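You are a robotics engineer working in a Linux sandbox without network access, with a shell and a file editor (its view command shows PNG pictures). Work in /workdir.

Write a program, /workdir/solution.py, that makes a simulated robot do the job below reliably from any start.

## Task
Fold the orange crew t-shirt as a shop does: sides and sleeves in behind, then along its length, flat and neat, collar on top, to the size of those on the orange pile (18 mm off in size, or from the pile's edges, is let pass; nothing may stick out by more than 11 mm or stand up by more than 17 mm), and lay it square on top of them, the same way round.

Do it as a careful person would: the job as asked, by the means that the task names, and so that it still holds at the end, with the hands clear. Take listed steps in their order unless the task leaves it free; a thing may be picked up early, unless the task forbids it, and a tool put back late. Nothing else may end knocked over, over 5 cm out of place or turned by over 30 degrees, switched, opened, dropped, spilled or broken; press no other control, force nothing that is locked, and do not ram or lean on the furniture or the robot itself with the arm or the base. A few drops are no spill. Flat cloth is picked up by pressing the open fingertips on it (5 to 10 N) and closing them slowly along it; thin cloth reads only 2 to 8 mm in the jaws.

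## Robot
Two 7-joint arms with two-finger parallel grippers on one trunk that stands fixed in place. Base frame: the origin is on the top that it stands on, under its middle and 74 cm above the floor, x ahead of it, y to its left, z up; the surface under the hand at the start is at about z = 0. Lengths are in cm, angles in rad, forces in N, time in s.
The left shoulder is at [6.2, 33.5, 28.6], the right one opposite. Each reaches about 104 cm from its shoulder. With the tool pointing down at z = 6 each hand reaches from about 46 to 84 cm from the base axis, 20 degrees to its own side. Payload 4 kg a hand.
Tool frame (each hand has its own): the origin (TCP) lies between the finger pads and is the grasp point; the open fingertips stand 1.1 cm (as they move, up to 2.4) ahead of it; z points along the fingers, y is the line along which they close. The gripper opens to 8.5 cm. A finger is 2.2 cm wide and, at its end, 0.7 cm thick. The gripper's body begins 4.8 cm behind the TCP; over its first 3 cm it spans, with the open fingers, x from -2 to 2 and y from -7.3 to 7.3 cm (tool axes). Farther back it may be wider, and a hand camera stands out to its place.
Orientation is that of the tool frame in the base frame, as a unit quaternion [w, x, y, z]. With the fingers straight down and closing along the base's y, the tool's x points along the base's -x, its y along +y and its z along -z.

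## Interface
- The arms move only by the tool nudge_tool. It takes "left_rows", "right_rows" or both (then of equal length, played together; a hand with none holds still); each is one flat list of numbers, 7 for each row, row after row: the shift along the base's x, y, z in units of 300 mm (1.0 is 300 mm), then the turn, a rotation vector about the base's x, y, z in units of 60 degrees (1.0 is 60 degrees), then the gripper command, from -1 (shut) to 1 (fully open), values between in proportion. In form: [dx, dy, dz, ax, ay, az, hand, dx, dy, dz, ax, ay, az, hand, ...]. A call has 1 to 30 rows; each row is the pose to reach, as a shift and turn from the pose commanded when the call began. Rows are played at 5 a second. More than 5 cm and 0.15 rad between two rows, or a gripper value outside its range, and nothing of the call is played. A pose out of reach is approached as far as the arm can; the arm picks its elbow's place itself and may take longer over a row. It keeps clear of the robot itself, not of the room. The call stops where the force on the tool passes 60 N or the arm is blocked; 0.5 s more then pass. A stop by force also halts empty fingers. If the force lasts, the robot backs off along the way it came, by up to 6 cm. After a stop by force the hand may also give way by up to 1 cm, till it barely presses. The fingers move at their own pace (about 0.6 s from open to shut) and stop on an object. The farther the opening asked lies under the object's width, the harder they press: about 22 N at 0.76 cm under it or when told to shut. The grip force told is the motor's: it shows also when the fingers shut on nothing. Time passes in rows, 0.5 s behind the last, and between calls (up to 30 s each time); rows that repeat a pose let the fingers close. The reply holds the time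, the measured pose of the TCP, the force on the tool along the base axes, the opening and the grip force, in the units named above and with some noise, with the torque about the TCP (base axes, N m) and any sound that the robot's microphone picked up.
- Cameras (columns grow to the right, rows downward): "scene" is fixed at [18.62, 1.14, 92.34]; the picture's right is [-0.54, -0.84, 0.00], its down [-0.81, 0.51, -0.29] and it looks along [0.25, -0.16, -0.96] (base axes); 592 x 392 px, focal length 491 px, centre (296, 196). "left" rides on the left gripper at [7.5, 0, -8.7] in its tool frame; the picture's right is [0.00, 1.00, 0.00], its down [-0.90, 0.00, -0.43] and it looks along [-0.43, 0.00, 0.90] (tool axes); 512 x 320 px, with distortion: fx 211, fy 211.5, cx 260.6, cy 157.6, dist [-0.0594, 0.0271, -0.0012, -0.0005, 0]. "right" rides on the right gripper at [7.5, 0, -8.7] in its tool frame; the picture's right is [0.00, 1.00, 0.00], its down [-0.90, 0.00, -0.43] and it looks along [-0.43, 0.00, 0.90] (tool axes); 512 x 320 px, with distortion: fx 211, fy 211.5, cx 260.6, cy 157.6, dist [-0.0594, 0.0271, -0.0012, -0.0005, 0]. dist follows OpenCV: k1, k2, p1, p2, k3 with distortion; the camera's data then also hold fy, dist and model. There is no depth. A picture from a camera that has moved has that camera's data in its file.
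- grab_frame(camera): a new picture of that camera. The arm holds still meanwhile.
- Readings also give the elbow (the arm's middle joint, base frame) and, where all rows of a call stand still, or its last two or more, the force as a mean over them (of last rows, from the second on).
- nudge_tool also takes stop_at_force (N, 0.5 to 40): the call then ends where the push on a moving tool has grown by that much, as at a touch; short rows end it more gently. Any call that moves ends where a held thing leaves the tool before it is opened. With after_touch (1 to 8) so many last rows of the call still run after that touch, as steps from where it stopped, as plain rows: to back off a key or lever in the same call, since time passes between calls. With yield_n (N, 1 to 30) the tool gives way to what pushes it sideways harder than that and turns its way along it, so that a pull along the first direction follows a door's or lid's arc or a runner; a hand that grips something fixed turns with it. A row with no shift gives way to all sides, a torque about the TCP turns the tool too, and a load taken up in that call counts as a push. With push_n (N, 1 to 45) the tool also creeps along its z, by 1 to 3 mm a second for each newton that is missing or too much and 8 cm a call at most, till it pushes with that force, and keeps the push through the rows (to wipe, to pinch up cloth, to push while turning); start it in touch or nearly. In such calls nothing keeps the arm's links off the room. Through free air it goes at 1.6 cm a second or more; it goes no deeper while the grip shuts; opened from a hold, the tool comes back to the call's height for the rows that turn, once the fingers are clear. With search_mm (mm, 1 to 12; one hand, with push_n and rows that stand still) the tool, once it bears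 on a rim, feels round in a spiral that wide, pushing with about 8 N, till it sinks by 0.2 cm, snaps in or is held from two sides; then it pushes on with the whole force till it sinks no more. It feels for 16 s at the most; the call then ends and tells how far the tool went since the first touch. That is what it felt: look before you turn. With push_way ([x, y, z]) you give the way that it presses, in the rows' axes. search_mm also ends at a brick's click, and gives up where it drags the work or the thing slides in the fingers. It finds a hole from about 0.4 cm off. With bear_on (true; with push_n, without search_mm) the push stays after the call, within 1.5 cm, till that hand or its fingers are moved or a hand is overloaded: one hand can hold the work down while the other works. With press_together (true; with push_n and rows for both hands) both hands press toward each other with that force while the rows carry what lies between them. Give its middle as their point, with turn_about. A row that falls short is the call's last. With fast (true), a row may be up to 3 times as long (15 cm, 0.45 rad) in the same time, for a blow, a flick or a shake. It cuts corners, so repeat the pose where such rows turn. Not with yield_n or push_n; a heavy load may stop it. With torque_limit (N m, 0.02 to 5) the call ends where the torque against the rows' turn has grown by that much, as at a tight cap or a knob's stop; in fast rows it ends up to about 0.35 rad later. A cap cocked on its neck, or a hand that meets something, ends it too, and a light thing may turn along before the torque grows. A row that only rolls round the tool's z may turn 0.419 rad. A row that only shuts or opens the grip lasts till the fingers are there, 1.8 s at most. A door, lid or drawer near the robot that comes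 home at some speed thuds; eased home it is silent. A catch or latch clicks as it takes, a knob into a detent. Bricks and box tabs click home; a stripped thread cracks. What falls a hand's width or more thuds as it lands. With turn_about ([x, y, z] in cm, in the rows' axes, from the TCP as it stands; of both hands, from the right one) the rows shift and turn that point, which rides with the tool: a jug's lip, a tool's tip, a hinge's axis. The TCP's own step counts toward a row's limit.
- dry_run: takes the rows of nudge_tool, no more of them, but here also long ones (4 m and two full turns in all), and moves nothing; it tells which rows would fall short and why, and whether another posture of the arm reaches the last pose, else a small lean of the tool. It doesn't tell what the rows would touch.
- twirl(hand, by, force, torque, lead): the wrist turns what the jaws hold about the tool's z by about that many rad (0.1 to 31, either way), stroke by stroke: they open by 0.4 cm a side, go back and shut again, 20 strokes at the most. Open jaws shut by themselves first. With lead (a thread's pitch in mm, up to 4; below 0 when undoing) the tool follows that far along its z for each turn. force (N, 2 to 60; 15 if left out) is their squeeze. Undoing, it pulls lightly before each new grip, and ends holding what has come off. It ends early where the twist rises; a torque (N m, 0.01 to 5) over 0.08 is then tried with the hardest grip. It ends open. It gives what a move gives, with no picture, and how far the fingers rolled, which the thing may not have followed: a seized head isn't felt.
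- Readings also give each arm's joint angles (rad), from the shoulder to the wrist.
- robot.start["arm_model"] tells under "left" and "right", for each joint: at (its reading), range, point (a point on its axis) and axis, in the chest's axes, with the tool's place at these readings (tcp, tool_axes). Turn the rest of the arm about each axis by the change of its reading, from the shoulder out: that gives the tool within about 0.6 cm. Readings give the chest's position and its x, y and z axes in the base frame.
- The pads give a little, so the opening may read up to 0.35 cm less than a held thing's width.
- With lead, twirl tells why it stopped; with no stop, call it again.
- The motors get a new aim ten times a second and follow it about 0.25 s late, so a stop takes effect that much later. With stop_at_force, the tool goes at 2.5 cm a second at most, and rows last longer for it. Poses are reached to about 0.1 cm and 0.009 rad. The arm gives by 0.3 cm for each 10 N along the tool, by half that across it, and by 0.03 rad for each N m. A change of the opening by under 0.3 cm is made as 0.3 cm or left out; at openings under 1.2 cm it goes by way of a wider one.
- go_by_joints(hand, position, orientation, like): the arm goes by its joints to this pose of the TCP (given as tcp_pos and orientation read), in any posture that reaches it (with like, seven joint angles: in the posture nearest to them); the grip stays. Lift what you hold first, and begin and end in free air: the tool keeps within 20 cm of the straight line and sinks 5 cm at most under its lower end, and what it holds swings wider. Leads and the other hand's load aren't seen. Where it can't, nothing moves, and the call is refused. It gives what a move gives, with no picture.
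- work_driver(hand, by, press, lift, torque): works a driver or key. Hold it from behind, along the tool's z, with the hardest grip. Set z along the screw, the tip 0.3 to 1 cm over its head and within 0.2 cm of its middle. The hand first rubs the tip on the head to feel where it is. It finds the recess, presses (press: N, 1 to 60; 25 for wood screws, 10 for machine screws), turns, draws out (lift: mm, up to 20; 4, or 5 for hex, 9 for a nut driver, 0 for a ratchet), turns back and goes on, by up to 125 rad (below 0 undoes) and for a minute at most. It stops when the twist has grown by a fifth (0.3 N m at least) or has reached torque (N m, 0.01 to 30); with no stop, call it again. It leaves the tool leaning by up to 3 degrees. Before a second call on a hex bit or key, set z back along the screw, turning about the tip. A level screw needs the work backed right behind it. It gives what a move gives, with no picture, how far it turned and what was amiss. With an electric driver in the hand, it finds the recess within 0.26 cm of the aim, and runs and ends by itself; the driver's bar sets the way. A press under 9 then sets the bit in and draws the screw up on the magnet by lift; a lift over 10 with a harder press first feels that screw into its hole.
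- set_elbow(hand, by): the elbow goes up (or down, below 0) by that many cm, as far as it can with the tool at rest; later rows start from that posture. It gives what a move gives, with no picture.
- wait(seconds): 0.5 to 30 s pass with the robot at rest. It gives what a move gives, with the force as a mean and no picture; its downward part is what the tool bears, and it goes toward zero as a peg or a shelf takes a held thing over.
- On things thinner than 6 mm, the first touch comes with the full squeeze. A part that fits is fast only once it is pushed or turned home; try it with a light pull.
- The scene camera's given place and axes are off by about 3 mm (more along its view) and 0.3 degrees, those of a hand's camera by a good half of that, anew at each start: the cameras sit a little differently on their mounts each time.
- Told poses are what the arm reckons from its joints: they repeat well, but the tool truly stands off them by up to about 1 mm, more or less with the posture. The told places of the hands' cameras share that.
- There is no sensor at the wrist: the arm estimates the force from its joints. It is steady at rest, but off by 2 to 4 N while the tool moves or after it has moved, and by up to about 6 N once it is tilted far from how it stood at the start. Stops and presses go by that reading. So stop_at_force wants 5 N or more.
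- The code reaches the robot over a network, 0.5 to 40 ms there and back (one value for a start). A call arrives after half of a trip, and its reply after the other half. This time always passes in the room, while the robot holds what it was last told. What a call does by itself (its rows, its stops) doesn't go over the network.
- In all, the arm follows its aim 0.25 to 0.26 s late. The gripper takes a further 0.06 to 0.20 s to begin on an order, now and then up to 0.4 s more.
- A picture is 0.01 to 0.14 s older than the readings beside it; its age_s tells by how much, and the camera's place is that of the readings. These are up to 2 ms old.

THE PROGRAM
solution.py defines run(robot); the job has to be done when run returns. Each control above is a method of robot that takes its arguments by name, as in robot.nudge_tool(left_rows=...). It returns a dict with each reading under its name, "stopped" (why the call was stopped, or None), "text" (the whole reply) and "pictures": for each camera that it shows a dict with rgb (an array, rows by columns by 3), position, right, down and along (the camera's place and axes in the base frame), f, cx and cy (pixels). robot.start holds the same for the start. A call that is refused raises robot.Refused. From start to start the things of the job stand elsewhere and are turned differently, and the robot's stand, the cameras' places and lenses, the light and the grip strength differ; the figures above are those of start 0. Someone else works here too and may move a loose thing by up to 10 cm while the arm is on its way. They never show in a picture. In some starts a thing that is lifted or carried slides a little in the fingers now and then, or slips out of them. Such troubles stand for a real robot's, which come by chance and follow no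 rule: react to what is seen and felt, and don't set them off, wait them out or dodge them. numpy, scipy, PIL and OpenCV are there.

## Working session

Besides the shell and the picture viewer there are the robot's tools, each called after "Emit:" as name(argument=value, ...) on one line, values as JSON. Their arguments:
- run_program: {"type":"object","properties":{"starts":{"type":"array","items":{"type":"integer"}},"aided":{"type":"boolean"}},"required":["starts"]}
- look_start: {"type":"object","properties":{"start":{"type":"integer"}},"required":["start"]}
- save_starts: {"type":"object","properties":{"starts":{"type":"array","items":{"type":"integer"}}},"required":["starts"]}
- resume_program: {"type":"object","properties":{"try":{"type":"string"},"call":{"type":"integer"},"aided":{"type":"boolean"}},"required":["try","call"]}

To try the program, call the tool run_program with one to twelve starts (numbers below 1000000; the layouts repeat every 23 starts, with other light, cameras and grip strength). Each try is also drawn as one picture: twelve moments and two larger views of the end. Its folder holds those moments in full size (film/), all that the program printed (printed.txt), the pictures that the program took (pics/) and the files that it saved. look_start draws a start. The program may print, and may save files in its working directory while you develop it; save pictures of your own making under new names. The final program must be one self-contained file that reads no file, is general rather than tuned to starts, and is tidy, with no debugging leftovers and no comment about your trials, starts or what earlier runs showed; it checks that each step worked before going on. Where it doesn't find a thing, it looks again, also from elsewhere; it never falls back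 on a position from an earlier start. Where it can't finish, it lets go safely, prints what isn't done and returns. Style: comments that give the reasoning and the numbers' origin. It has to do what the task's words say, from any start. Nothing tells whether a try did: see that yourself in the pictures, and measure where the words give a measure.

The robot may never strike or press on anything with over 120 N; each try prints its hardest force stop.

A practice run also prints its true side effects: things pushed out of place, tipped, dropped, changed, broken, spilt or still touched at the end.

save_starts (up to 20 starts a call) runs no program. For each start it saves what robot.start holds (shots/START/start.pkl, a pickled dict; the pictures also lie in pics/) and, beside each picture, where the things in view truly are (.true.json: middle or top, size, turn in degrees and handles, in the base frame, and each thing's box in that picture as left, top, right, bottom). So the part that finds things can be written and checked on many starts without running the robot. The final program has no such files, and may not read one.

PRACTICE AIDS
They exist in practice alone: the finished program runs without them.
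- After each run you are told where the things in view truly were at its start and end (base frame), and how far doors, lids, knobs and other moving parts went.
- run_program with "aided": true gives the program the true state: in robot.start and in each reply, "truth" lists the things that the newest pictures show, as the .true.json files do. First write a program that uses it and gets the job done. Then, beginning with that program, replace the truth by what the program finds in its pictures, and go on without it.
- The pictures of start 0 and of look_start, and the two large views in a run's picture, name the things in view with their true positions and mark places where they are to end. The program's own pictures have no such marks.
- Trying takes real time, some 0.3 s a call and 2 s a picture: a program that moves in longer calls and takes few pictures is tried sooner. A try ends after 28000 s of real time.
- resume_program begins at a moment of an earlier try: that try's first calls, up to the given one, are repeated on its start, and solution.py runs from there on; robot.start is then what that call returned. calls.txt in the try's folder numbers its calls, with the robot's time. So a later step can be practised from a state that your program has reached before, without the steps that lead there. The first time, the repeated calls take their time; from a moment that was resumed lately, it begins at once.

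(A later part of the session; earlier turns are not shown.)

```bash
cd /workdir/dev; cat t62.py; cat t61.py; cat t60.py
```

```text
from t61 import *
def strips(s):
    j,Lk=setup(s); o=''; T=[]
    for i in range(1,len(Lk)):
        if Lk[i-1][0]=='F' or (Lk[i-1][0]=='s' and Lk[i][0] not in 'P' and 'T' not in (Lk[i-2][0],Lk[i-3][0])):
            try: c=cloth_of(j,Lk[i][2])
            except Exception as e: continue
            st,ln,sd=c.strip(); w=sd[:,1]-sd[:,0]; off=st.local(c.shirt.world([(LENGTH-7,0),(LENGTH/2,0)]))[:,1].round(1) if c.shirt else None
            o+=f'{s} {i} {Lk[i-1][0]}>{Lk[i][0]} ok={j.as_strip(c) is not None} len {ln:.1f} w {w[::5].round(1).tolist()} min {w[:38].min():.1f} max {w.max():.1f} off {off} at {st.world((24,0)).round()} {bearing(st.first):.0f}\n'
    return o
def l6(_):
    j,Lk=setup('650'); j.find_stations(); o=f'stations {len(j.station_prices)}\n'
    for k in np.argsort(j.station_prices)[:8]: o+=f'  {j.stations[k].world((24,0)).round()} {bearing(j.stations[k].first):.0f} {j.station_prices[k]:.1f}\n'
    for i in (11,38,67):
        c=cloth_of(j,Lk[i][2]); st,ln,_=c.strip(); t=j.plan_tuck(st,ln); ol=along_rim(STRIP,8.)
        sl=attempt(j.plan_slide,st,np.array([(37,0),(11,0)]),ol,j.stations,j.station_prices)
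        o+=f'{i} tuck {t and t.cost} slide {sl and sl.cost} prices {np.sort(j.station_prices+j.slide_price(st,j.stations,np.array([24.,0]),ol))[:4].round(1)}\n'
    return o
def go(a): return l6(0) if a=='l6' else strips(a)
if __name__=='__main__':
    from multiprocessing import Pool
    with Pool(2) as p: print(''.join(p.map(go,['l6','650','647','653','646','648','651','645'],1)))
# replay of perception on a tidy run: t61.py start[:from:to] ...
import sys,pickle; sys.path.insert(0,'/workdir/dev')
from t60 import *
globals().update({k:v for k,v in ns.items() if not k.startswith('__')})
class R:
    def __init__(s,L): s.start=pickle.load(open(f'/workdir/shots/{L}/start.pkl','rb'))
def load(j,f,d):
    cam=re.findall(r'_(\w+)\.png',f.split('/')[-1])[0]; d=dict(d,rgb=cv2.imread(f)[...,::-1].copy()); sp={}
    if cam in HANDS:
        y=np.array(d['right']); z=spin(y,-CAMERA_PITCH)@np.array(d['along']); z2=spin(y,CAMERA_PITCH)@np.array(d['along'])
        z=z2; r=np.column_stack([np.cross(y,z),y,z]); p=np.array(d['position'])-r@CAMERA_PLACE
    sp={h:j.rig.spheres(h)[0][[0,1,2,3]+[3]*(len(RADII)-4)] for h in HANDS}
    return Picture(d,cam,sp)
def setup(s):
    d=glob.glob(f'/workdir/runs/*_start{s}')[-1]; L=int(s)%23; j=Job(R(L)); b=j.bench; Lk=looks(d)
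    a,dd,_,px,py,pa=LAY[L][:6]; b.normal=heading(a); b.offset=dd; b.along=left_of(b.normal)
    fs=sorted(glob.glob(d+'/pics/*.png'))
    b.learn([load(j,f,json.load(open(f[:-3]+'json'))) for f in fs[:14] if 'scene' not in f and not f.split('/')[-1].startswith('000')])
    j.rig.block=b.pile=Slab((px,py),heading(pa),(24.4,21.5),4.1)
    return j,Lk
def cloth_of(j,g):
    P=[load(j,f,dd) for _,f,dd in g]; j.bench.learn(P); c=np.mean([p.eye[:2] for p in P],0)
    return Cloth(TopView(P,j.bench,c,60,.5,j.bench.pile.box(1.5)),j.bench)
def mosaic(view):
    P=view.grid.points(view.z); rgb=np.zeros((*view.grid.shape,3)); ws=np.zeros(view.grid.shape)+1e-30
    for p in view.pictures:
        seen,c=p.sample(P,p.rgb); w=seen*(unit(p.eye-P)[...,2]/norm(p.eye-P)*50)**12; rgb+=c*w[...,None]; ws+=w
    return rgb/ws[...,None]
def work(arg):
    s,*r=arg.split(':'); j,Lk=setup(s); T=[]
    idx=[int(x) for x in r[0].split(',')] if r else [i for i in range(1,len(Lk)) if Lk[i-1][0] in 'DSRF' and Lk[i][0] in 'LSRF']
    for i in idx:
        k,t,g=Lk[i]
        try: c=cloth_of(j,g)
        except Exception as e: continue
        G=c.view.grid; im=cv2.warpAffine(mosaic(c.view).astype('u1'),np.float32([[-1/1.25,0,(c.centre[1]-G.low[1])/.25/1.25+110],[0,-1/1.25,(c.centre[0]-G.low[0])/.25/1.25+110]]),(220,220))[...,::-1].copy()
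        px=lambda p:(int(110-(p[1]-c.centre[1])*3.2),int(110-(p[0]-c.centre[0])*3.2))
        txt=[f'{s} {i} {Lk[i-1][0]}>{k}']
        if c.shirt:
            txt.append(' | '.join('%.1f %.1f'%(c.fit_shoulder(sh)[1],c.fit_corner(sh)[1]) for sh in(c.shirt,mirrored(c.shirt))))
        ch=sorted(c.flanks())[:1]; cp=sorted(c.corner_pairs())[:1]
        for (u,e),col in [(x,(0,255,0)) for x in ch]+[((3.2+u,e),(255,255,0)) for u,e in cp]:
            cv2.line(im,px(c.rim[e[0]]),px(c.rim[e[1]]),col,1); cv2.putText(im,'%.1f'%u,px(c.rim[list(e)].mean(0)),0,.4,col,1)
        for q,x in enumerate(txt): cv2.putText(im,x,(2,12+200*q),0,.45,(255,255,255),1)
        T.append(im)
    return T
if __name__=='__main__':
    from multiprocessing import Pool
    with Pool(2) as p: T=sum(p.map(work,sys.argv[1:]),[])
    n=8; T+=[T[0]*0]*(-len(T)%n); cv2.imwrite('/workdir/dev/v.png',np.vstack([np.hstack(T[i:i+n]) for i in range(0,len(T),n)]))
# sheet of looks of a tidy run: t60.py rundir [from to] 
import sys,glob,json,re,numpy as np,cv2
sys.path.insert(0,'/workdir/dev')
from sim import LAY
ns={}; exec(open('/workdir/solution.py').read(),ns); globals().update({k:ns[k] for k in('Picture','Grid','unit','norm','heading')})
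def looks(d):
    fs=sorted(glob.glob(d+'/pics/*.png'),key=lambda f:int(re.findall(r'(\d+)_\w+\.png',f)[0]))[3:]
    T=[float(l.split()[1]) for l in open(d+'/calls.txt') if 'grab_frame' in l]
    P=[]
    for f,t in zip(fs,T):
        j=json.load(open(f[:-3]+'json')); P.append((t,f,j))
    ev=[(float(l.split(' s:')[0]),l.split(' s:')[1].strip()) for l in open(d+'/printed.txt') if ' s:' in l]
    out=[]
    for t,w in ev:
        k=[c for key,c in {'drawing the shirt out':'L','opposite':'D','one side':'S','sides in':'F','opening':'R','sliding':'s','along its length':'T','onto the pile':'P','NOT DONE':'NO'}.items() if key in w]
        if not k: continue
        g=[p for p in P if t-16<p[0]<=t+.6 and 'scene' not in p[1] and p[2]['position'][2]>38][-2:]
        out.append((k[0],t,g))
    return out
def tile(g,L,label,cell=.6):
    a,dd=LAY[L][:2]; n=heading(a); c=n*(dd-22)+ns['left_of'](n)*({8:22}.get(L,0) if a==0 else 38)
    G=Grid((-38,-68),(38,68),cell); xy=c+G.xy[...,:1]*n+G.xy[...,1:]*ns['left_of'](n); P=np.concatenate([xy,np.full((*G.shape,1),.5)],-1)
    rgb=np.zeros((*G.shape,3)); ws=np.zeros(G.shape)+1e-30
    for t,f,j in g:
        p=Picture(dict(j,rgb=cv2.imread(f)),'left',{}); seen,cc=p.sample(P,p.rgb); w=seen*(unit(p.eye-P)[...,2]/norm(p.eye-P)*50)**12; rgb+=cc*w[...,None]; ws+=w
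    im=np.ascontiguousarray((rgb/ws[...,None])[::-1,::-1].astype('u1')); cv2.putText(im,label,(2,12),0,.42,(255,255,255),1); return im
if __name__=='__main__':
    T=[]
    for arg in sys.argv[1:]:
        s,*r=arg.split(':'); d=glob.glob(f'/workdir/runs/*_start{s}')[-1]; Lk=looks(d); a,b=(int(x) for x in r) if r else (0,999)
        T+=[tile(g,int(s)%23,f'{s} {i} next {k}') for i,(k,t,g) in list(enumerate(Lk))[a:b]]
    n=7; T+=[T[0]*0]*(-len(T)%n); cv2.imwrite('/workdir/dev/v.png',np.vstack([np.hstack(T[i:i+n]) for i in range(0,len(T),n)]))
```

```bash
cd /workdir; cat src/f_hands.py
```

```text
# ------------------------------------------------------------ handling cloth

HOVER = 9.0                     # fingertips over the cloth before a pinch


class Hold:
    """A pinch at a point of the cloth's edge, `out` pointing off the cloth.

    Without `across`, one fingertip is set down `bite` inside the edge and stays
    there, while the other sweeps the edge up against it. With it, both are set
    down `bite` inside and close along that direction, raising a small ridge.
    `swings` are turns of the closing line that do as well, `splays` leans that keep
    two hands apart, `support` the height of what the cloth lies on."""

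    def __init__(self, point, out, bite=3.0, opening=5.0, across=None, swings=(0,), splays=((0, 0),), support=0.0):
        self.point, self.out, self.across = np.array(point), unit(out), across
        self.bite, self.opening, self.swings, self.splays, self.support = bite, opening, swings, np.array(splays, float), support

    def closing(self, swing):
        return turned(self.out if self.across is None else self.across, swing)

    def spots(self, swing):
        """The middle between the fingertips when they touch down, and when shut."""
        if self.across is not None:
            return (self.point - self.out * self.bite,) * 2
        shut = self.point - self.closing(swing) * (self.bite - 0.2)
        return shut + self.closing(swing) * (self.opening / 2 - 0.2), shut

    def fingers(self, swing):
        """Where the two fingertips touch down."""
        return self.spots(swing)[0] + np.outer((1, -1), self.closing(swing)) * (self.opening / 2 + 0.4)

    def placed(self, frame):
        """This hold, given in a frame, as it is on the top."""
        return Hold(frame.world(self.point), frame.way(self.out), self.bite, self.opening,
                    None if self.across is None else frame.way(self.across),
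                    [swing * frame.handedness() for swing in self.swings], frame.way(self.splays), self.support)


def turn_price(degrees):
    """For turning the line between two hands that hold the shirt."""
    return (degrees / 100) ** 4


def drawn_out(hang, draw):
    """The stops (as in Lay) that draw out a shirt which hangs down by `hang`. Its far end is
    set down early and dragged, which uncurls it. The hands sink no faster than they go on;
    what a short draw leaves is let down in a fold at the end."""
    begin, top = draw - 3, 0.83 * hang
    low = max(top - begin, 4.5)
    return [(draw, hang + 4, 0), *((begin * (1 - f), top + (low - top) * f, 24 * f) for f in (0.0, 0.5, 1.0)), (0.0, 3.3, 30)]


def doubled_under(hang, draw):
    """The stops that lay only the nearest `draw` cm flat; the rest goes under it."""
    return [(draw - 15, hang + 4, 0), (draw, draw, 0), (draw - 4, draw - 2, 0), (0.4 * draw, 0.5 * draw, 14), (0.0, 3.3, 28)]


class Lay:
    """A kind of lay, and its price at every place on the bench.

    In a lay the shirt is lifted by one hold, or two that are `span` apart when taut,
    until it hangs free; then it is drawn down onto the top so that it trails out flat
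    behind the hands. It ends in a frame: the origin between the hands, the first axis
    toward the first hold, the second along the cloth.

    `paths` are (stops, price), the stops being (place on the second axis, height,
    degrees by which the fingers trail). judge(frames, stops) prices how the shirt would
    lie. `slant` is the share of their height by which the first hand goes higher, the
    second lower."""
    TURNS = np.arange(0, 360, 10)

    def __init__(self, purpose, bench, span, paths, judge, slant=0.0):
        rig = bench.rig
        self.purpose, self.span, self.slant = purpose, span, slant
        self.paths = [stops for stops, _ in paths]
        self.offsets = np.array([span / 2, -span / 2] if span else [0.0])
        xy = bench.grid.xy[::2, ::2].reshape(-1, 2)
        reach = np.sort([rig.reach(h, xy) for h in HANDS], 0)[len(self.offsets) - 1]
        xy = xy[(xy[:, 0] > 0) & (reach < 2) & (bench.room(xy) > 1)]
        place, turn, side = (v.ravel() for v in np.meshgrid(range(len(xy)), self.TURNS, (1, -1) if span else (1,)))
        frames = Frame(xy[place], heading(turn), left_of(heading(turn)) * side[:, None])
        frames = frames[(bench.room(self.hands_at(frames, 0.0)) > 1).all(1)]
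        parts = []
        for k, (stops, extra) in enumerate(paths):
            price = extra + self.hazard(bench, frames, stops)
            some = np.argsort(price)[:12000]
            parts.append((some, np.full(len(some), k), price[some] + judge(frames[some], stops)))
        some, self.path, self.own = (np.concatenate(v) for v in zip(*parts))
        self.frames = frames[some]
        self.prices = {hands: self.own + np.concatenate([self.effort(rig, frames[part[0]], hands, stops)
                                                         for part, stops in zip(parts, self.paths)])
                       for hands in itertools.permutations(HANDS, len(self.offsets))}
        least = np.full((2, len(self.TURNS)), 9.0)
        np.minimum.at(least, self.index(self.frames), np.min(list(self.prices.values()), 0))
        self.least = (least[:, None] + turn_price(wrap(self.TURNS[:, None] - self.TURNS))).min(2) - least.min()

    def index(self, frames):
        return (frames.handedness() < 0).astype(int), np.round(bearing(frames.first) / 10).astype(int) % len(self.TURNS)

    def onward(self, frames):
        """What this kind of lay costs more than at best, for holds that lie along the
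        first axis of the frames and are to end in a frame of the same handedness."""
        return self.least[self.index(frames)]

    def blame(self, frame, by=1.0):
        """Raise the price round a frame in which the lay has failed."""
        near = (norm(self.frames.origin - frame.origin) < 10) & (dot(self.frames.second, frame.second) > 0.9)
        self.prices = {hands: price + by * near for hands, price in self.prices.items()}

    def hands_at(self, frames, place):
        return frames.world(np.c_[self.offsets, place + 0 * self.offsets])

    def hazard(self, bench, frames, stops):
        """A price for what the hanging cloth would brush, and for holding it out over the
        floor, where it would be lost if it slipped; a single hand must not do that."""
        places = [place for place, _, _ in stops]
        swept = frames.world(list(itertools.product(np.linspace(-0.5, 0.5, 5 if self.span else 2) * max(self.span, 10),
                                                    np.linspace(min(places), max(places), 6))))
        depth = bench.depth(self.hands_at(frames, places[0])).mean(1)
        return ((short(np.minimum(bench.fence(swept), bench.clear(swept)).min(1), 6.0) / 5) ** 2
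                + 2 * (bench.pile.distance(swept) < 0).mean(1)
                + (short(bench.pile.distance(self.hands_at(frames, 0.0)).min(1), 7.0) / 5) ** 2
                + (short(depth, 0.0) / 20 if self.span else short(depth, 12.0) / 8) ** 2)

    def effort(self, rig, frames, hands, stops):
        """A rough price for the arms."""
        price = 0.0
        for (place, z, trail), weight in ((stops[0], 0.5), (stops[2], 0.5), (stops[-1], 1.0)):
            xy = self.hands_at(frames, place)
            for k, h in enumerate(hands):
                if z < 5 and self.span:
                    price = price + rig.reach(h, xy[:, k], -frames.second, 3.0, -trail)
                else:
                    price = price + weight * rig.reach(h, xy[:, k], None, z - 3, limit=min(36 + z, 72))
            if self.span:
                price = price + weight * rig.tangle({h: xy[:, k] for k, h in enumerate(hands)})
        return price


class Hands:
    """Looking at cloth, pinching it, and laying it down."""

    def __init__(self, robot):
        self.rig = Rig(robot)
        self.bench = Bench(self.rig)

    def tell(self, words):
        print(f"{self.rig.reply['time']:5.0f} s: {words}")

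    # Looking

    def pictures_of(self, centre, long_way, height=58.0, apart=12.0):
        """Pictures of a place from both hands, side by side over it; from one, where
        there is no room for both."""
        rig = self.rig
        left = long_way * np.sign(long_way[1] + 1e-6) * apart
        plan = rig.rehearse({h: view_ways(rig.arms[h], centre + side * left, height, long_way)
                             for h, side in zip(HANDS, (1, -1))}, breadth=90)
        if plan is None:
            return [self.picture_of(centre, height, long_way)]
        rig.begin(plan)
        pictures = [rig.picture(h) for h in HANDS]
        self.bench.learn(pictures)
        return pictures

    def picture_of(self, centre, height, long_way=None, offset=None):
        """One hand's picture of a place, from straight above it or `offset` aside."""
        rig = self.rig

        def ways(i):
            found = view_ways(rig.arms[HANDS[i]], centre, height, long_way)
            if offset is not None:
                found = [(norm((p + r @ CAMERA_PLACE)[:2] - centre - offset) / 15, [(p, r)], None)
                         for _, [(p, r)], _ in found]
            return {HANDS[i]: found}

        i, plan = rig.choose([0.2 * rig.reach(h, centre) for h in HANDS], ways)
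        rig.begin(plan)
        picture = rig.picture(HANDS[i])
        self.bench.learn([picture])
        return picture

    # Pinching

    def pinch_ways(self, hand, hold):
        """The ways (as in Rig.trial) in which a hand can take a hold. The tool leans
        only about its closing line, so that both fingertips touch."""
        arm, ways = self.rig.arms[hand], []
        for swing, splay, flip in itertools.product(hold.swings, hold.splays, (1, -1)):
            closing, (spot, _) = hold.closing(swing), hold.spots(swing)
            if hold.support == 0 and self.bench.room(hold.fingers(swing)).min() < 0.7:
                continue
            side = left_of(closing)
            lean = arm.easy_lean(at(spot, hold.support + 2), side * (splay @ side), side, 36 - norm(splay) / 2)
            r = tool_down(closing * flip, lean)
            p = tips_at(at(spot, hold.support), r, hold.opening)
            ways.append(((abs(swing) + norm(lean)) / 150, [(p + UP * HOVER, r), (p, r)], (swing, flip, tuple(splay))))
        return ways

    def carry_pose(self, hand, p, closing, wish=(0.0, 0.0), way=None, limit=60):
        """The tool at p, leaning as little off `wish` as the arm's reach allows, and high
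        enough for the fingers to open without meeting the top."""
        arm = self.rig.arms[hand]
        lean = arm.easy_lean(p, np.array(wish)) if way is None else arm.easy_lean(
            p, arm.easy_lean(p, np.array(wish), way, limit), None, 24)
        r = tool_down(closing, lean)
        return at(p, max(p[2], tips_at(UP * 0.4, r, 4.0)[2])), r

    def carry_ways(self, hand, hold, stops, way=None, pinches=None):
        """The ways to take a hold and carry it through stops: (place, turn, lean)."""
        return [(price, poses + [self.carry_pose(hand, p, turned(hold.closing(swing) * flip, turn),
                                                 turned(splay, turn) + lean, way) for p, turn, lean in stops],
                 (swing, flip, splay)) for price, poses, (swing, flip, splay) in pinches or self.pinch_ways(hand, hold)]

    def check_edge(self, hand, hold, leeway):
        """See from close above that the edge is still where it was, and aim at it anew."""
        picture = self.rig.picture(hand)
        steps = np.arange(-4.5, 4.6, 0.15)
        xy = hold.point + steps[:, None, None] * hold.out + np.linspace(-0.6, 0.6, 5)[:, None] * left_of(hold.out)
        seen, red = picture.sample(np.concatenate([xy, np.full((*xy.shape[:2], 1), 0.6)], -1), picture.redness)
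        seen = (seen & (self.bench.pile.distance(xy) > 1.5)).all(1)
        if seen[np.abs(steps) < 1.5].all():
            cloth = np.median(red, 1) - self.bench.wood_colour(picture)[0] > CLOTH_RED / 2
            edges = steps[:-1][cloth[:-1] & ~cloth[1:] & seen[:-1] & seen[1:]] + 0.075
            if len(edges) == 0 or np.abs(edges).min() > leeway:
                raise Trouble("the cloth is no longer where it was seen")
            hold.point = hold.point + hold.out * edges[np.abs(edges).argmin()]

    def pinch(self, plan, leeway=3.0):
        """Take a plan's holds; those on an edge may have moved by `leeway`."""
        rig, holds = self.rig, plan.holds
        rig.begin(plan)
        for h, hold in holds.items():
            if hold.bite:
                self.check_edge(h, hold, leeway)
        down = {h: tips_at(at(hold.spots(plan.notes[h][0])[0], hold.support), rig.aim[h][1], hold.opening)
                for h, hold in holds.items()}
        rig.move({h: (down[h] + UP * 4, None, holds[h].opening) for h in holds} | {"rows": 3},
                 {h: (down[h] + UP * 1.2,) for h in holds}, {h: (down[h] + UP * 0.15,) for h in holds} | {"rows": 2})
        # The arm gives by 0.4 cm for 10 N: where it stands now is the cloth's level, and
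        # 0.25 cm under that presses with 6 N. The tips grow longer as they close.
        rig.move({h: (tips_at(at(hold.spots(plan.notes[h][0])[1], hold.support + rig.pose(h)[0][2] - down[h][2] - 0.3),
                              rig.aim[h][1], 0.0), None, 0.0) for h, hold in holds.items()} | {"rows": 5})
        self.check_grip(holds)

    def check_grip(self, hands):
        if any(self.rig.opening(h) < 0.12 for h in hands):      # cloth reads 0.2 cm or more
            raise Trouble("the fingers hold no cloth")

    def stretch(self, span):
        """Draw the hands apart until the cloth between them is taut, as is expected
        at about `span`: beyond that its pull grows by 1 to 2 N for each cm."""
        rig, slack = self.rig, np.inf
        way = unit(rig.aim["left"][0] - rig.aim["right"][0])
        while (apart := norm(rig.aim["left"][0] - rig.aim["right"][0])) < span + 7:
            step = 0.6 if apart > span - 4 else 1.2
            rig.move({h: (rig.aim[h][0] + way * side * step,) for h, side in zip(HANDS, (1, -1))})
            pull = (rig.force("right") - rig.force("left")) @ way / 2
            slack = min(slack, pull, 1.0)
            if pull > max(slack, -1.0) + 2.5:
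                break
        self.check_grip(HANDS)
        return norm(rig.aim["left"][0] - rig.aim["right"][0])

    def let_go(self, legs):
        """Open a little while drawing off along the first leg, which leaves the cloth
        lying flat; open fully on the way up."""
        rig = self.rig
        first, *rest = legs
        rig.withdraw({h: (rig.aim[h][0] + (p - rig.aim[h][0]) * 0.25, None, 4.0) for h, (p, r) in first.items()} | {"rows": 3},
                     first, *({h: (*pose, OPEN) for h, pose in leg.items()} for leg in rest))

    # Choosing places

    def home(self):
        """The roomiest place that both hands reach."""
        xy = self.bench.grid.xy[60:110, 60:140].reshape(-1, 2)
        price = short(self.bench.room(xy), 25) / 10 + sum(self.rig.reach(h, xy) for h in HANDS)
        return xy[(price + np.abs(xy[:, 1]) / 50).argmin()]

    def pinch_price(self, frames, *holds):
        """A rough price for taking holds (one or two) that are given in frames."""
        rig, prices, spots = self.rig, [], [frames.world(hold.spots(0)[1]) for hold in holds]
        for hands in itertools.permutations(HANDS, len(holds)):
            price = rig.tangle(dict(zip(hands, spots))) if len(holds) == 2 else 0.0
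            for h, hold, spot in zip(hands, holds, spots):
                price = price + np.min([rig.reach(h, spot, frames.way(left_of(hold.closing(swing)))) + abs(swing) / 150
                                        for swing in hold.swings], 0)
            prices.append(price)
        # Cloth seldom lies just as planned, so 3 cm of room are asked round the fingers.
        return np.min(prices, 0) + sum((short(self.bench.room(frames.world(hold.fingers(0))).min(-1), 3.0) / 2.5) ** 2
                                       for hold in holds)

    # Laying

    def plan_lay(self, holds, kind, extra=0.0):
        """The hands, the frame and the plan for a lay; `extra` is added to its frames' prices."""
        rig, frames, span, count = self.rig, kind.frames, kind.span, len(kind.own)
        start = np.array([hold.point for hold in holds])
        middle = start.mean(0)
        turn = wrap(bearing(frames.first) - bearing(start[0] - start[-1])) if span else np.zeros(count)
        # On the way to the first stop the cloth hangs under the hands and must pass the columns.
        there = frames.origin + frames.second * np.array([stops[0][0] for stops in kind.paths])[kind.path, None]
        extra = extra + turn_price(turn)
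        for f in (0.25, 0.5, 0.75):
            line = heading(bearing(start[0] - start[-1]) + f * turn)[:, None] * np.linspace(-0.5, 0.5, 5)[:, None] * span
            extra = extra + short(self.bench.fence((middle + (there - middle) * f)[:, None] + line).min(1), 6.0) / 6
        options, totals, traits = [], [], []
        for hands, price in kind.prices.items():
            pinches = {h: self.pinch_ways(h, hold) for h, hold in zip(hands, holds)}
            pinches = {h: list({way[2]: way for _, way, _, _ in rig.trial(h, ways)}.values()) for h, ways in pinches.items()}
            plan = rig.rehearse(pinches)
            if plan:
                options.append((hands, pinches))
                totals.append(price + extra + plan.cost / 2)
                traits.append(np.c_[frames.origin / 7, frames.first * 3, frames.second, np.full(count, len(options))])
        if not options:
            raise Trouble("the arms do not reach the holds")

        def build(index):
            (hands, pinches), i = options[index // count], index % count
            frame, built = frames[i], {}
            (b, z, _), *rest = kind.paths[kind.path[i]]
            # The fingers trail at the end, so that what they hold lies down forward.
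            rest += [(-4, rest[-1][1] + 1.5, rest[-1][2]), (-4, 14, rest[-1][2] / 2)]
            for h, hold, a in zip(hands, holds, kind.offsets):
                # Until it is stretched the cloth keeps the slack that it had.
                near = np.sign(a) * (norm(hold.spots(0)[1] - middle) - 0.7)
                between = (middle + frame.world((0, b))) / 2 + turned(unit(hold.point - middle), turn[i] / 2) * abs(near)
                stops = [(at(hold.spots(0)[1], 10), 0, 0), (at(between, 0.7 * z), turn[i] / 2, 0), (at(frame.world((near, b)), z), turn[i], 0)]
                stops += [(at(frame.world((a, place)), height * (1 + kind.slant * np.sign(a))), turn[i], frame.second * trail)
                          for place, height, trail in rest]
                if not span:        # a single hand turns along with its arm
                    out = rig.arms[h].outward
                    stops = [(p, wrap(bearing(out(p)) - bearing(out(hold.point))), 0) for p, _, _ in stops]
                built[h] = self.carry_ways(h, hold, stops, frame.second if span else None, pinches[h])
            return built

        index, plan = rig.choose(np.concatenate(totals), build, np.concatenate(traits))
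        frame = frames[index % count]
        plan.holds, plan.frame, plan.kind = dict(zip(options[index // count][0], holds)), frame, kind
        return plan

    def lay(self, plan):
        """Lift the shirt by a plan's holds, which have been taken, and lay it."""
        rig, span = self.rig, plan.kind.span
        try:
            rig.move(plan.leg(2), plan.leg(3), plan.leg(4))
            self.check_grip(plan.holds)
            wider = at(plan.frame.first) * (self.stretch(span) - 1.2 - span) / 2 if span else 0.0
            legs = [{h: (plan.poses[h][k][0] + wider * sign, plan.poses[h][k][1]) for h, sign in zip(plan.holds, (1, -1))}
                    for k in range(5, len(plan))]
            rig.move(*legs[:-2])
            self.check_grip(plan.holds)
            self.let_go(legs[-2:])
        except Trouble:
            plan.kind.blame(plan.frame)
            raise

    def plan_carry(self, holds, paths, way=None):
        """The plan for carrying holds through their stops."""
        orders = list(itertools.permutations(HANDS, len(holds)))
        i, plan = self.rig.choose([0.0, 0.0], lambda i: {
            h: self.carry_ways(h, hold, stops, way) for h, hold, stops in zip(orders[i], holds, paths)})
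        plan.holds = dict(zip(orders[i], holds))
        return plan

    # Sliding

    def slide_room(self, xy):
        """The least room round an outline that is slid; it may hang 3 cm over the top's edge."""
        bench = self.bench
        return np.min([bench.clear(xy), bench.pile.distance(xy) - 1, bench.depth(xy) + 4], 0).min(-1)

    def slide_price(self, starts, goals, pivot, outline):
        """A price for straight slides between frames, and for what the outline would meet."""
        shift, turn = goals.world(pivot) - starts.world(pivot), wrap(bearing(goals.first) - bearing(starts.first))
        rooms = np.array([self.slide_room(starts.moved(pivot, shift * f, turn * f).world(outline)) for f in np.linspace(0, 1, 7)])
        return norm(shift) / 150 + turn_price(1.3 * turn) + short(rooms, np.minimum(rooms[[0, -1]].min(0), 1.0)).sum(0) / 2

    def plan_slide(self, now, spots, outline, goals, prices):
        """The plan for pressing the open fingertips on spots of a folded shirt and sliding
        it over the top into one of some frames. Spots and outline are in its frame."""
        rig, pivot = self.rig, np.mean(spots, 0)
        shift, turn = goals.world(pivot) - now.world(pivot), wrap(bearing(goals.first) - bearing(now.first))
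        price = prices + self.slide_price(now, goals, pivot, outline)
        orders, totals = list(itertools.permutations(HANDS, len(spots))), []
        for hands in orders:
            totals.append(price.copy())
            for frames in (now, goals):
                places = {h: frames.world(spot) for h, spot in zip(hands, spots)}
                totals[-1] += sum(rig.reach(h, xy, limit=30.0) for h, xy in places.items()) / 2
                totals[-1] += rig.tangle(places) / 2 if len(spots) == 2 else 0.0

        def build(index):
            built, i = {}, index % len(price)
            for h, spot in zip(orders[index // len(price)], spots):
                built[h] = []
                for way in [(0, 1), (0, -1), (1, 0), (-1, 0)]:
                    poses = []
                    for f in (0.0, 0.5, 1.0):
                        frame = now.moved(pivot, shift[i] * f, turn[i] * f)
                        p, closing = at(frame.world(spot)), frame.way(way)
                        r = tool_down(closing, rig.arms[h].easy_lean(p + UP * 2, way=left_of(closing), limit=36))
                        poses.append((tips_at(p, r, OPEN), r))
                    lifted = [(p + UP * HOVER, r) for p, r in poses]
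                    built[h].append((0.2 * abs(way[0]), lifted[:1] + poses + lifted[-1:], None))
            return built

        traits = np.concatenate([np.c_[shift / 7, turn / 15, np.full(len(turn), k)] for k in range(2)])
        index, plan = rig.choose(np.concatenate(totals), build, traits)
        plan.frame = goals[index % len(price)]
        return plan

    def slide(self, plan):
        rig = self.rig
        self.tell("sliding the shirt")
        rig.begin(plan)
        heights = self.press(plan.leg(1), 3.0, 5.0)
        rig.withdraw(*({h: (p + UP * heights[h], r) for h, (p, r) in plan.leg(k).items()} | {"step": 1.3} for k in (2, 3)), plan.leg(4))

    def press(self, poses, clear, force):
        """Lower the fingertips from `clear` over poses until they press with a force.
        Returns how far over the poses they have stayed."""
        rig, heights, unloaded = self.rig, dict.fromkeys(poses, clear), None
        while True:
            rig.withdraw({h: (p + UP * heights[h], r) for h, (p, r) in poses.items()})
            unloaded = unloaded or {h: rig.force(h)[2] for h in poses}
            going = [h for h in poses if rig.force(h)[2] - unloaded[h] < force and heights[h] > -0.2]
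            if not going:
                return heights
            for h in going:
                heights[h] -= 0.6 if heights[h] > 1.6 else 0.25

    def make_safe(self):
        """After a step went wrong: put down on the top what is still held, open the
        hands and raise them."""
        rig = self.rig
        rig.aim = {h: rig.pose(h) for h in HANDS}
        for h in HANDS:
            if rig.grip[h] < OPEN and rig.opening(h) < 0.12:
                rig.play({h: (rig.aim[h][0] + UP * 2, None, OPEN), "rows": 3})
        holding = [h for h in HANDS if rig.opening(h) < 3.0]
        if holding:
            middle = np.mean([rig.aim[h][0] for h in holding], 0)
            if middle[2] > 12:
                shift = self.home() - middle[:2]
                for z in (middle[2], 9.0):
                    rig.play({h: self.carry_pose(h, at(rig.aim[h][0][:2] + shift, z), rig.aim[h][1][:2, 1]) for h in holding})
                    shift = np.zeros(2)
        for h in HANDS:
            p = rig.aim[h][0]
            if rig.opening(h) < OPEN - 0.5:
                rig.play({h: (p + UP * 0.5, None, OPEN), "rows": 4})
            if p[2] < 15:
                rig.play({h: self.carry_pose(h, at(p, 16), rig.aim[h][1][:2, 1])})
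```

```bash
cd /workdir/dev; export OMP_NUM_THREADS=1; nproc; sed -i "s/j,Lk=setup(s); o=''; T=\[\]/j,Lk=setup(s); j.reopen=None; o=''; T=[]/" t62.py; time python3 t62.py
```

```text
1
stations 18
  [ 34. -16.] 90 2.4
  [ 36. -16.] 90 2.5
  [ 32. -16.] 90 2.8
  [ 34. -18.] 90 2.9
  [ 36. -18.] 90 2.9
  [ 38. -16.] 90 3.1
  [ 36. -14.] 90 3.4
  [ 34. -14.] 90 3.4
11 tuck None slide None prices [7.  7.  7.3 8.4]
38 tuck None slide None prices [8.5 8.5 8.6 9.4]
67 tuck None slide None prices [7.4 7.4 7.6 8.4]
650 11 F>L ok=False len 47.0 w [20.1, 20.8, 21.1, 20.9, 20.8, 20.3, 20.0, 19.6, 19.6] min 19.1 max 21.3 off [1.6 0.3] at [ 14. -52.] -176
650 17 F>R ok=False len 48.7 w [15.5, 16.8, 18.3, 18.6, 19.1, 19.1, 18.3, 18.8, 18.6] min 15.5 max 19.6 off [0.7 2.8] at [ 34. -18.] 86
650 19 F>R ok=False len 49.5 w [15.5, 16.8, 17.3, 17.3, 17.3, 17.5, 17.8, 20.3, 17.5] min 15.5 max 20.8 off [-3.6 -4.3] at [ 33. -17.] 88
650 21 F>R ok=False len 48.9 w [15.0, 15.8, 17.6, 18.6, 18.8, 19.1, 19.6, 19.3, 18.6] min 15.0 max 20.3 off [-3.7 -4. ] at [ 33. -17.] 87
650 38 F>L ok=True len 47.5 w [20.4, 20.0, 20.1, 20.3, 20.2, 20.1, 20.2, 20.4, 20.4] min 20.0 max 20.4 off [-0.9 -1.3] at [ 16. -49.] -164
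650 67 F>L ok=False len 48.5 w [17.0, 18.7, 20.3, 20.9, 21.0, 20.7, 20.3, 19.8, 19.7] min 17.0 max 21.1 off [ 1.9 -1.1] at [ 15. -52.] -173
647 5 F>T ok=True len 47.8 w [19.8, 20.5, 20.3, 19.8, 19.5, 19.3, 19.0, 19.8, 19.3] min 19.0 max 20.5 off [-0.4 -1.7] at [ 35. -11.] 89
647 15 F>F ok=False len 48.1 w [20.1, 19.7, 19.7, 19.5, 19.5, 19.5, 19.4, 19.5, 20.5] min 19.3 max 20.5 off [1.4 3.1] at [ 29. -19.] -79
647 16 F>R ok=True len 48.2 w [18.1, 18.1, 17.5, 17.6, 17.8, 18.9, 18.9, 19.0, 18.9] min 17.5 max 19.1 off [-0.7 -0.4] at [ 32. -23.] -81
647 18 F>s ok=True len 48.2 w [18.5, 18.3, 17.8, 17.8, 17.8, 18.7, 18.8, 19.0, 19.1] min 17.7 max 19.1 off [-0.6  0.2] at [ 32. -23.] -80
647 19 s>R ok=True len 48.0 w [18.7, 18.6, 18.0, 18.0, 17.9, 18.0, 17.9, 18.7, 18.8] min 17.9 max 18.9 off [-0.6  0.2] at [ 30. -22.] -109
647 21 F>s ok=True len 48.3 w [18.8, 18.6, 17.9, 17.7, 17.6, 18.6, 18.7, 18.9, 19.1] min 17.6 max 19.1 off [-0.6  0.3] at [ 32. -23.] -80
647 22 s>R ok=True len 48.0 w [18.8, 18.8, 18.0, 17.8, 17.7, 17.9, 17.9, 18.7, 18.8] min 17.7 max 18.8 off [-0.5  0.4] at [ 30. -22.] -109
647 24 F>s ok=True len 48.4 w [19.3, 19.1, 18.5, 18.1, 17.8, 18.8, 18.6, 18.8, 18.9] min 17.8 max 19.3 off [-0.5  0.6] at [ 32. -23.] -81
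647 25 s>T ok=True len 47.9 w [19.6, 19.1, 18.4, 18.1, 17.9, 18.2, 18.0, 19.1, 19.0] min 17.9 max 19.6 off [-0.2  0.8] at [ 30. -22.] -109
647 42 F>R ok=False len 47.8 w [16.5, 18.0, 18.3, 18.5, 18.3, 18.5, 18.0, 17.8, 18.3] min 16.5 max 18.5 off [-0.8 -1. ] at [35. -9.] 88
647 64 F>R ok=False len 46.6 w [19.3, 19.5, 19.5, 19.5, 19.5, 20.0, 19.8, 19.3, 18.5] min 19.3 max 20.0 off [-2.1 -2.2] at [ 30. -29.] -88
647 66 F>s ok=True len 47.3 w [18.3, 18.3, 17.6, 18.2, 18.6, 19.6, 19.6, 19.8, 20.5] min 17.6 max 20.5 off [-0.1 -0.2] at [ 31. -36.] -101
647 67 s>T ok=True len 47.3 w [18.0, 18.3, 17.8, 18.2, 18.6, 18.9, 18.8, 19.9, 20.2] min 17.8 max 20.2 off [ 0.2 -0.1] at [ 30. -23.] -111
653 5 F>s ok=True len 48.2 w [19.6, 19.6, 19.6, 19.4, 19.9, 20.1, 20.0, 20.2, 19.7] min 19.4 max 20.2 off [-0.9 -2.5] at [27. 33.] 100
653 6 s>R ok=False len 48.5 w [20.3, 15.5, 16.6, 18.9, 19.3, 19.8, 19.7, 19.7, 19.3] min 15.0 max 20.3 off [ 0.3 -2.6] at [28. 34.] 132
653 8 F>s ok=True len 47.7 w [17.7, 18.0, 18.4, 18.7, 19.1, 19.6, 19.5, 19.7, 19.8] min 17.7 max 19.8 off [-0.6 -0.5] at [27. 34.] 102
653 9 s>R ok=False len 47.4 w [15.7, 13.1, 16.3, 18.4, 19.3, 19.3, 19.1, 19.6, 19.8] min 11.7 max 20.0 off [-0.1 -0.5] at [28. 34.] 135
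653 11 F>T ok=True len 48.1 w [18.3, 18.5, 18.4, 18.5, 18.6, 18.7, 18.8, 19.4, 20.4] min 18.3 max 20.4 off [-0.9 -1.7] at [30. 30.] 113
646 5 F>T ok=True len 47.1 w [18.2, 18.7, 18.8, 18.2, 18.3, 18.4, 18.4, 18.4, 18.2] min 18.2 max 18.8 off [0.9 0.3] at [43. 19.] 58
646 16 F>R ok=False len 46.7 w [17.9, 18.9, 19.1, 18.4, 18.7, 19.1, 18.9, 18.6, 18.0] min 17.9 max 19.2 off [2.1 0.1] at [38. 13.] -118
646 19 F>s ok=True len 47.8 w [19.0, 19.4, 19.9, 20.2, 19.9, 19.9, 19.1, 18.6, 18.4] min 18.5 max 20.3 off [1.  1.7] at [39. 13.] -119
646 20 s>T ok=False len 47.8 w [19.0, 19.4, 19.9, 20.2, 20.1, 19.7, 19.0, 18.5, 18.7] min 18.5 max 20.3 off [1.3 1.7] at [32. -2.] -130
646 39 F>T ok=True len 47.9 w [18.1, 18.4, 18.1, 18.3, 18.8, 18.9, 18.7, 18.6, 18.6] min 18.0 max 19.1 off [0.8 0.9] at [50. 14.] 38
648 8 F>R ok=False len 48.1 w [15.8, 19.8, 19.5, 19.1, 18.6, 18.6, 18.5, 18.1, 17.7] min 15.8 max 19.9 off [-0.6 -2.7] at [38.  0.] -132
648 10 F>s ok=True len 47.3 w [19.0, 19.3, 19.5, 19.8, 19.5, 19.3, 19.3, 19.5, 19.3] min 19.0 max 19.8 off [0.1 0.3] at [26.  5.] -89
648 11 s>s ok=True len 48.4 w [19.7, 19.7, 19.9, 20.1, 19.9, 20.0, 20.0, 20.0, 19.5] min 19.7 max 20.2 off [0.2 0.2] at [32. -8.] -139
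648 12 s>T ok=True len 48.2 w [19.3, 19.6, 19.7, 20.0, 19.8, 19.8, 19.9, 19.9, 19.6] min 19.3 max 20.1 off [0.2 0.3] at [26. -7.] -149
648 39 F>R ok=False len 47.6 w [17.0, 17.1, 16.9, 18.5, 19.5, 19.4, 19.0, 17.2, 17.5] min 16.2 max 19.6 off [ 0.7 -1.9] at [36. -2.] -129
648 45 F>s ok=True len 47.3 w [20.1, 19.8, 19.7, 19.6, 19.7, 19.3, 19.2, 19.0, 18.7] min 18.9 max 20.1 off [ 0.3 -1. ] at [27.  7.] 102
648 46 s>T ok=False len 47.3 w [20.0, 20.0, 19.5, 19.5, 19.5, 19.5, 18.8, 19.0, 18.5] min 16.8 max 20.0 off [ 0.4 -1.2] at [22. 16.] 90
651 5 F>s ok=True len 47.9 w [19.4, 19.9, 19.9, 19.6, 19.4, 19.6, 19.4, 19.2, 19.1] min 19.2 max 20.2 off [-0.9 -1.9] at [48. 14.] 39
651 6 s>T ok=True len 48.0 w [19.2, 19.9, 20.1, 19.6, 19.4, 19.6, 19.4, 19.4, 19.3] min 19.2 max 20.1 off [-0.8 -1.9] at [50. 16.] 40
651 16 F>R ok=False len 48.4 w [8.3, 15.9, 16.3, 17.9, 19.1, 19.6, 19.6, 19.5, 18.9] min 8.3 max 19.8 off [-0.3 -0. ] at [50. 15.] 44
651 20 F>s ok=True len 49.1 w [19.1, 19.2, 19.0, 19.1, 18.7, 18.7, 18.3, 18.5, 19.0] min 18.3 max 19.3 off [-0.9 -1.2] at [41. 15.] -109
651 21 s>T ok=True len 48.5 w [19.0, 19.6, 19.5, 19.3, 18.8, 18.8, 18.5, 18.3, 18.6] min 18.2 max 19.6 off [-0.8 -1.2] at [30. -2.] -129
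645 7 F>s ok=True len 47.9 w [18.2, 18.5, 18.6, 18.4, 18.4, 18.4, 18.8, 19.2, 19.1] min 18.2 max 19.2 off [-0.5 -1. ] at [ 33. -29.] -100
645 8 s>T ok=True len 47.6 w [18.1, 18.4, 18.7, 18.5, 18.5, 18.5, 18.6, 19.1, 18.8] min 18.1 max 19.1 off [-0.5 -1. ] at [ 34. -30.] -100
645 21 F>T ok=True len 48.5 w [19.0, 19.8, 19.5, 19.3, 19.5, 19.0, 18.8, 18.3, 18.5] min 18.3 max 19.8 off [ 0.7 -0.4] at [ 34. -14.] 90
645 33 F>s ok=True len 47.9 w [18.3, 18.7, 18.5, 18.4, 18.7, 19.0, 18.8, 19.3, 19.1] min 18.3 max 19.3 off [-0.5 -0.4] at [ 34. -29.] -101
645 34 s>T ok=True len 47.9 w [18.4, 18.6, 18.4, 18.5, 18.7, 19.2, 18.9, 19.4, 19.3] min 18.4 max 19.4 off [-0.3 -0.3] at [ 34. -30.] -101
645 60 F>T ok=True len 47.9 w [19.8, 19.3, 19.0, 18.5, 18.5, 18.8, 18.5, 18.5, 18.0] min 18.3 max 19.8 off [0.6 1. ] at [ 36. -13.] 89

real	1m4.877s
user	1m14.726s
sys	0m0.477s
```

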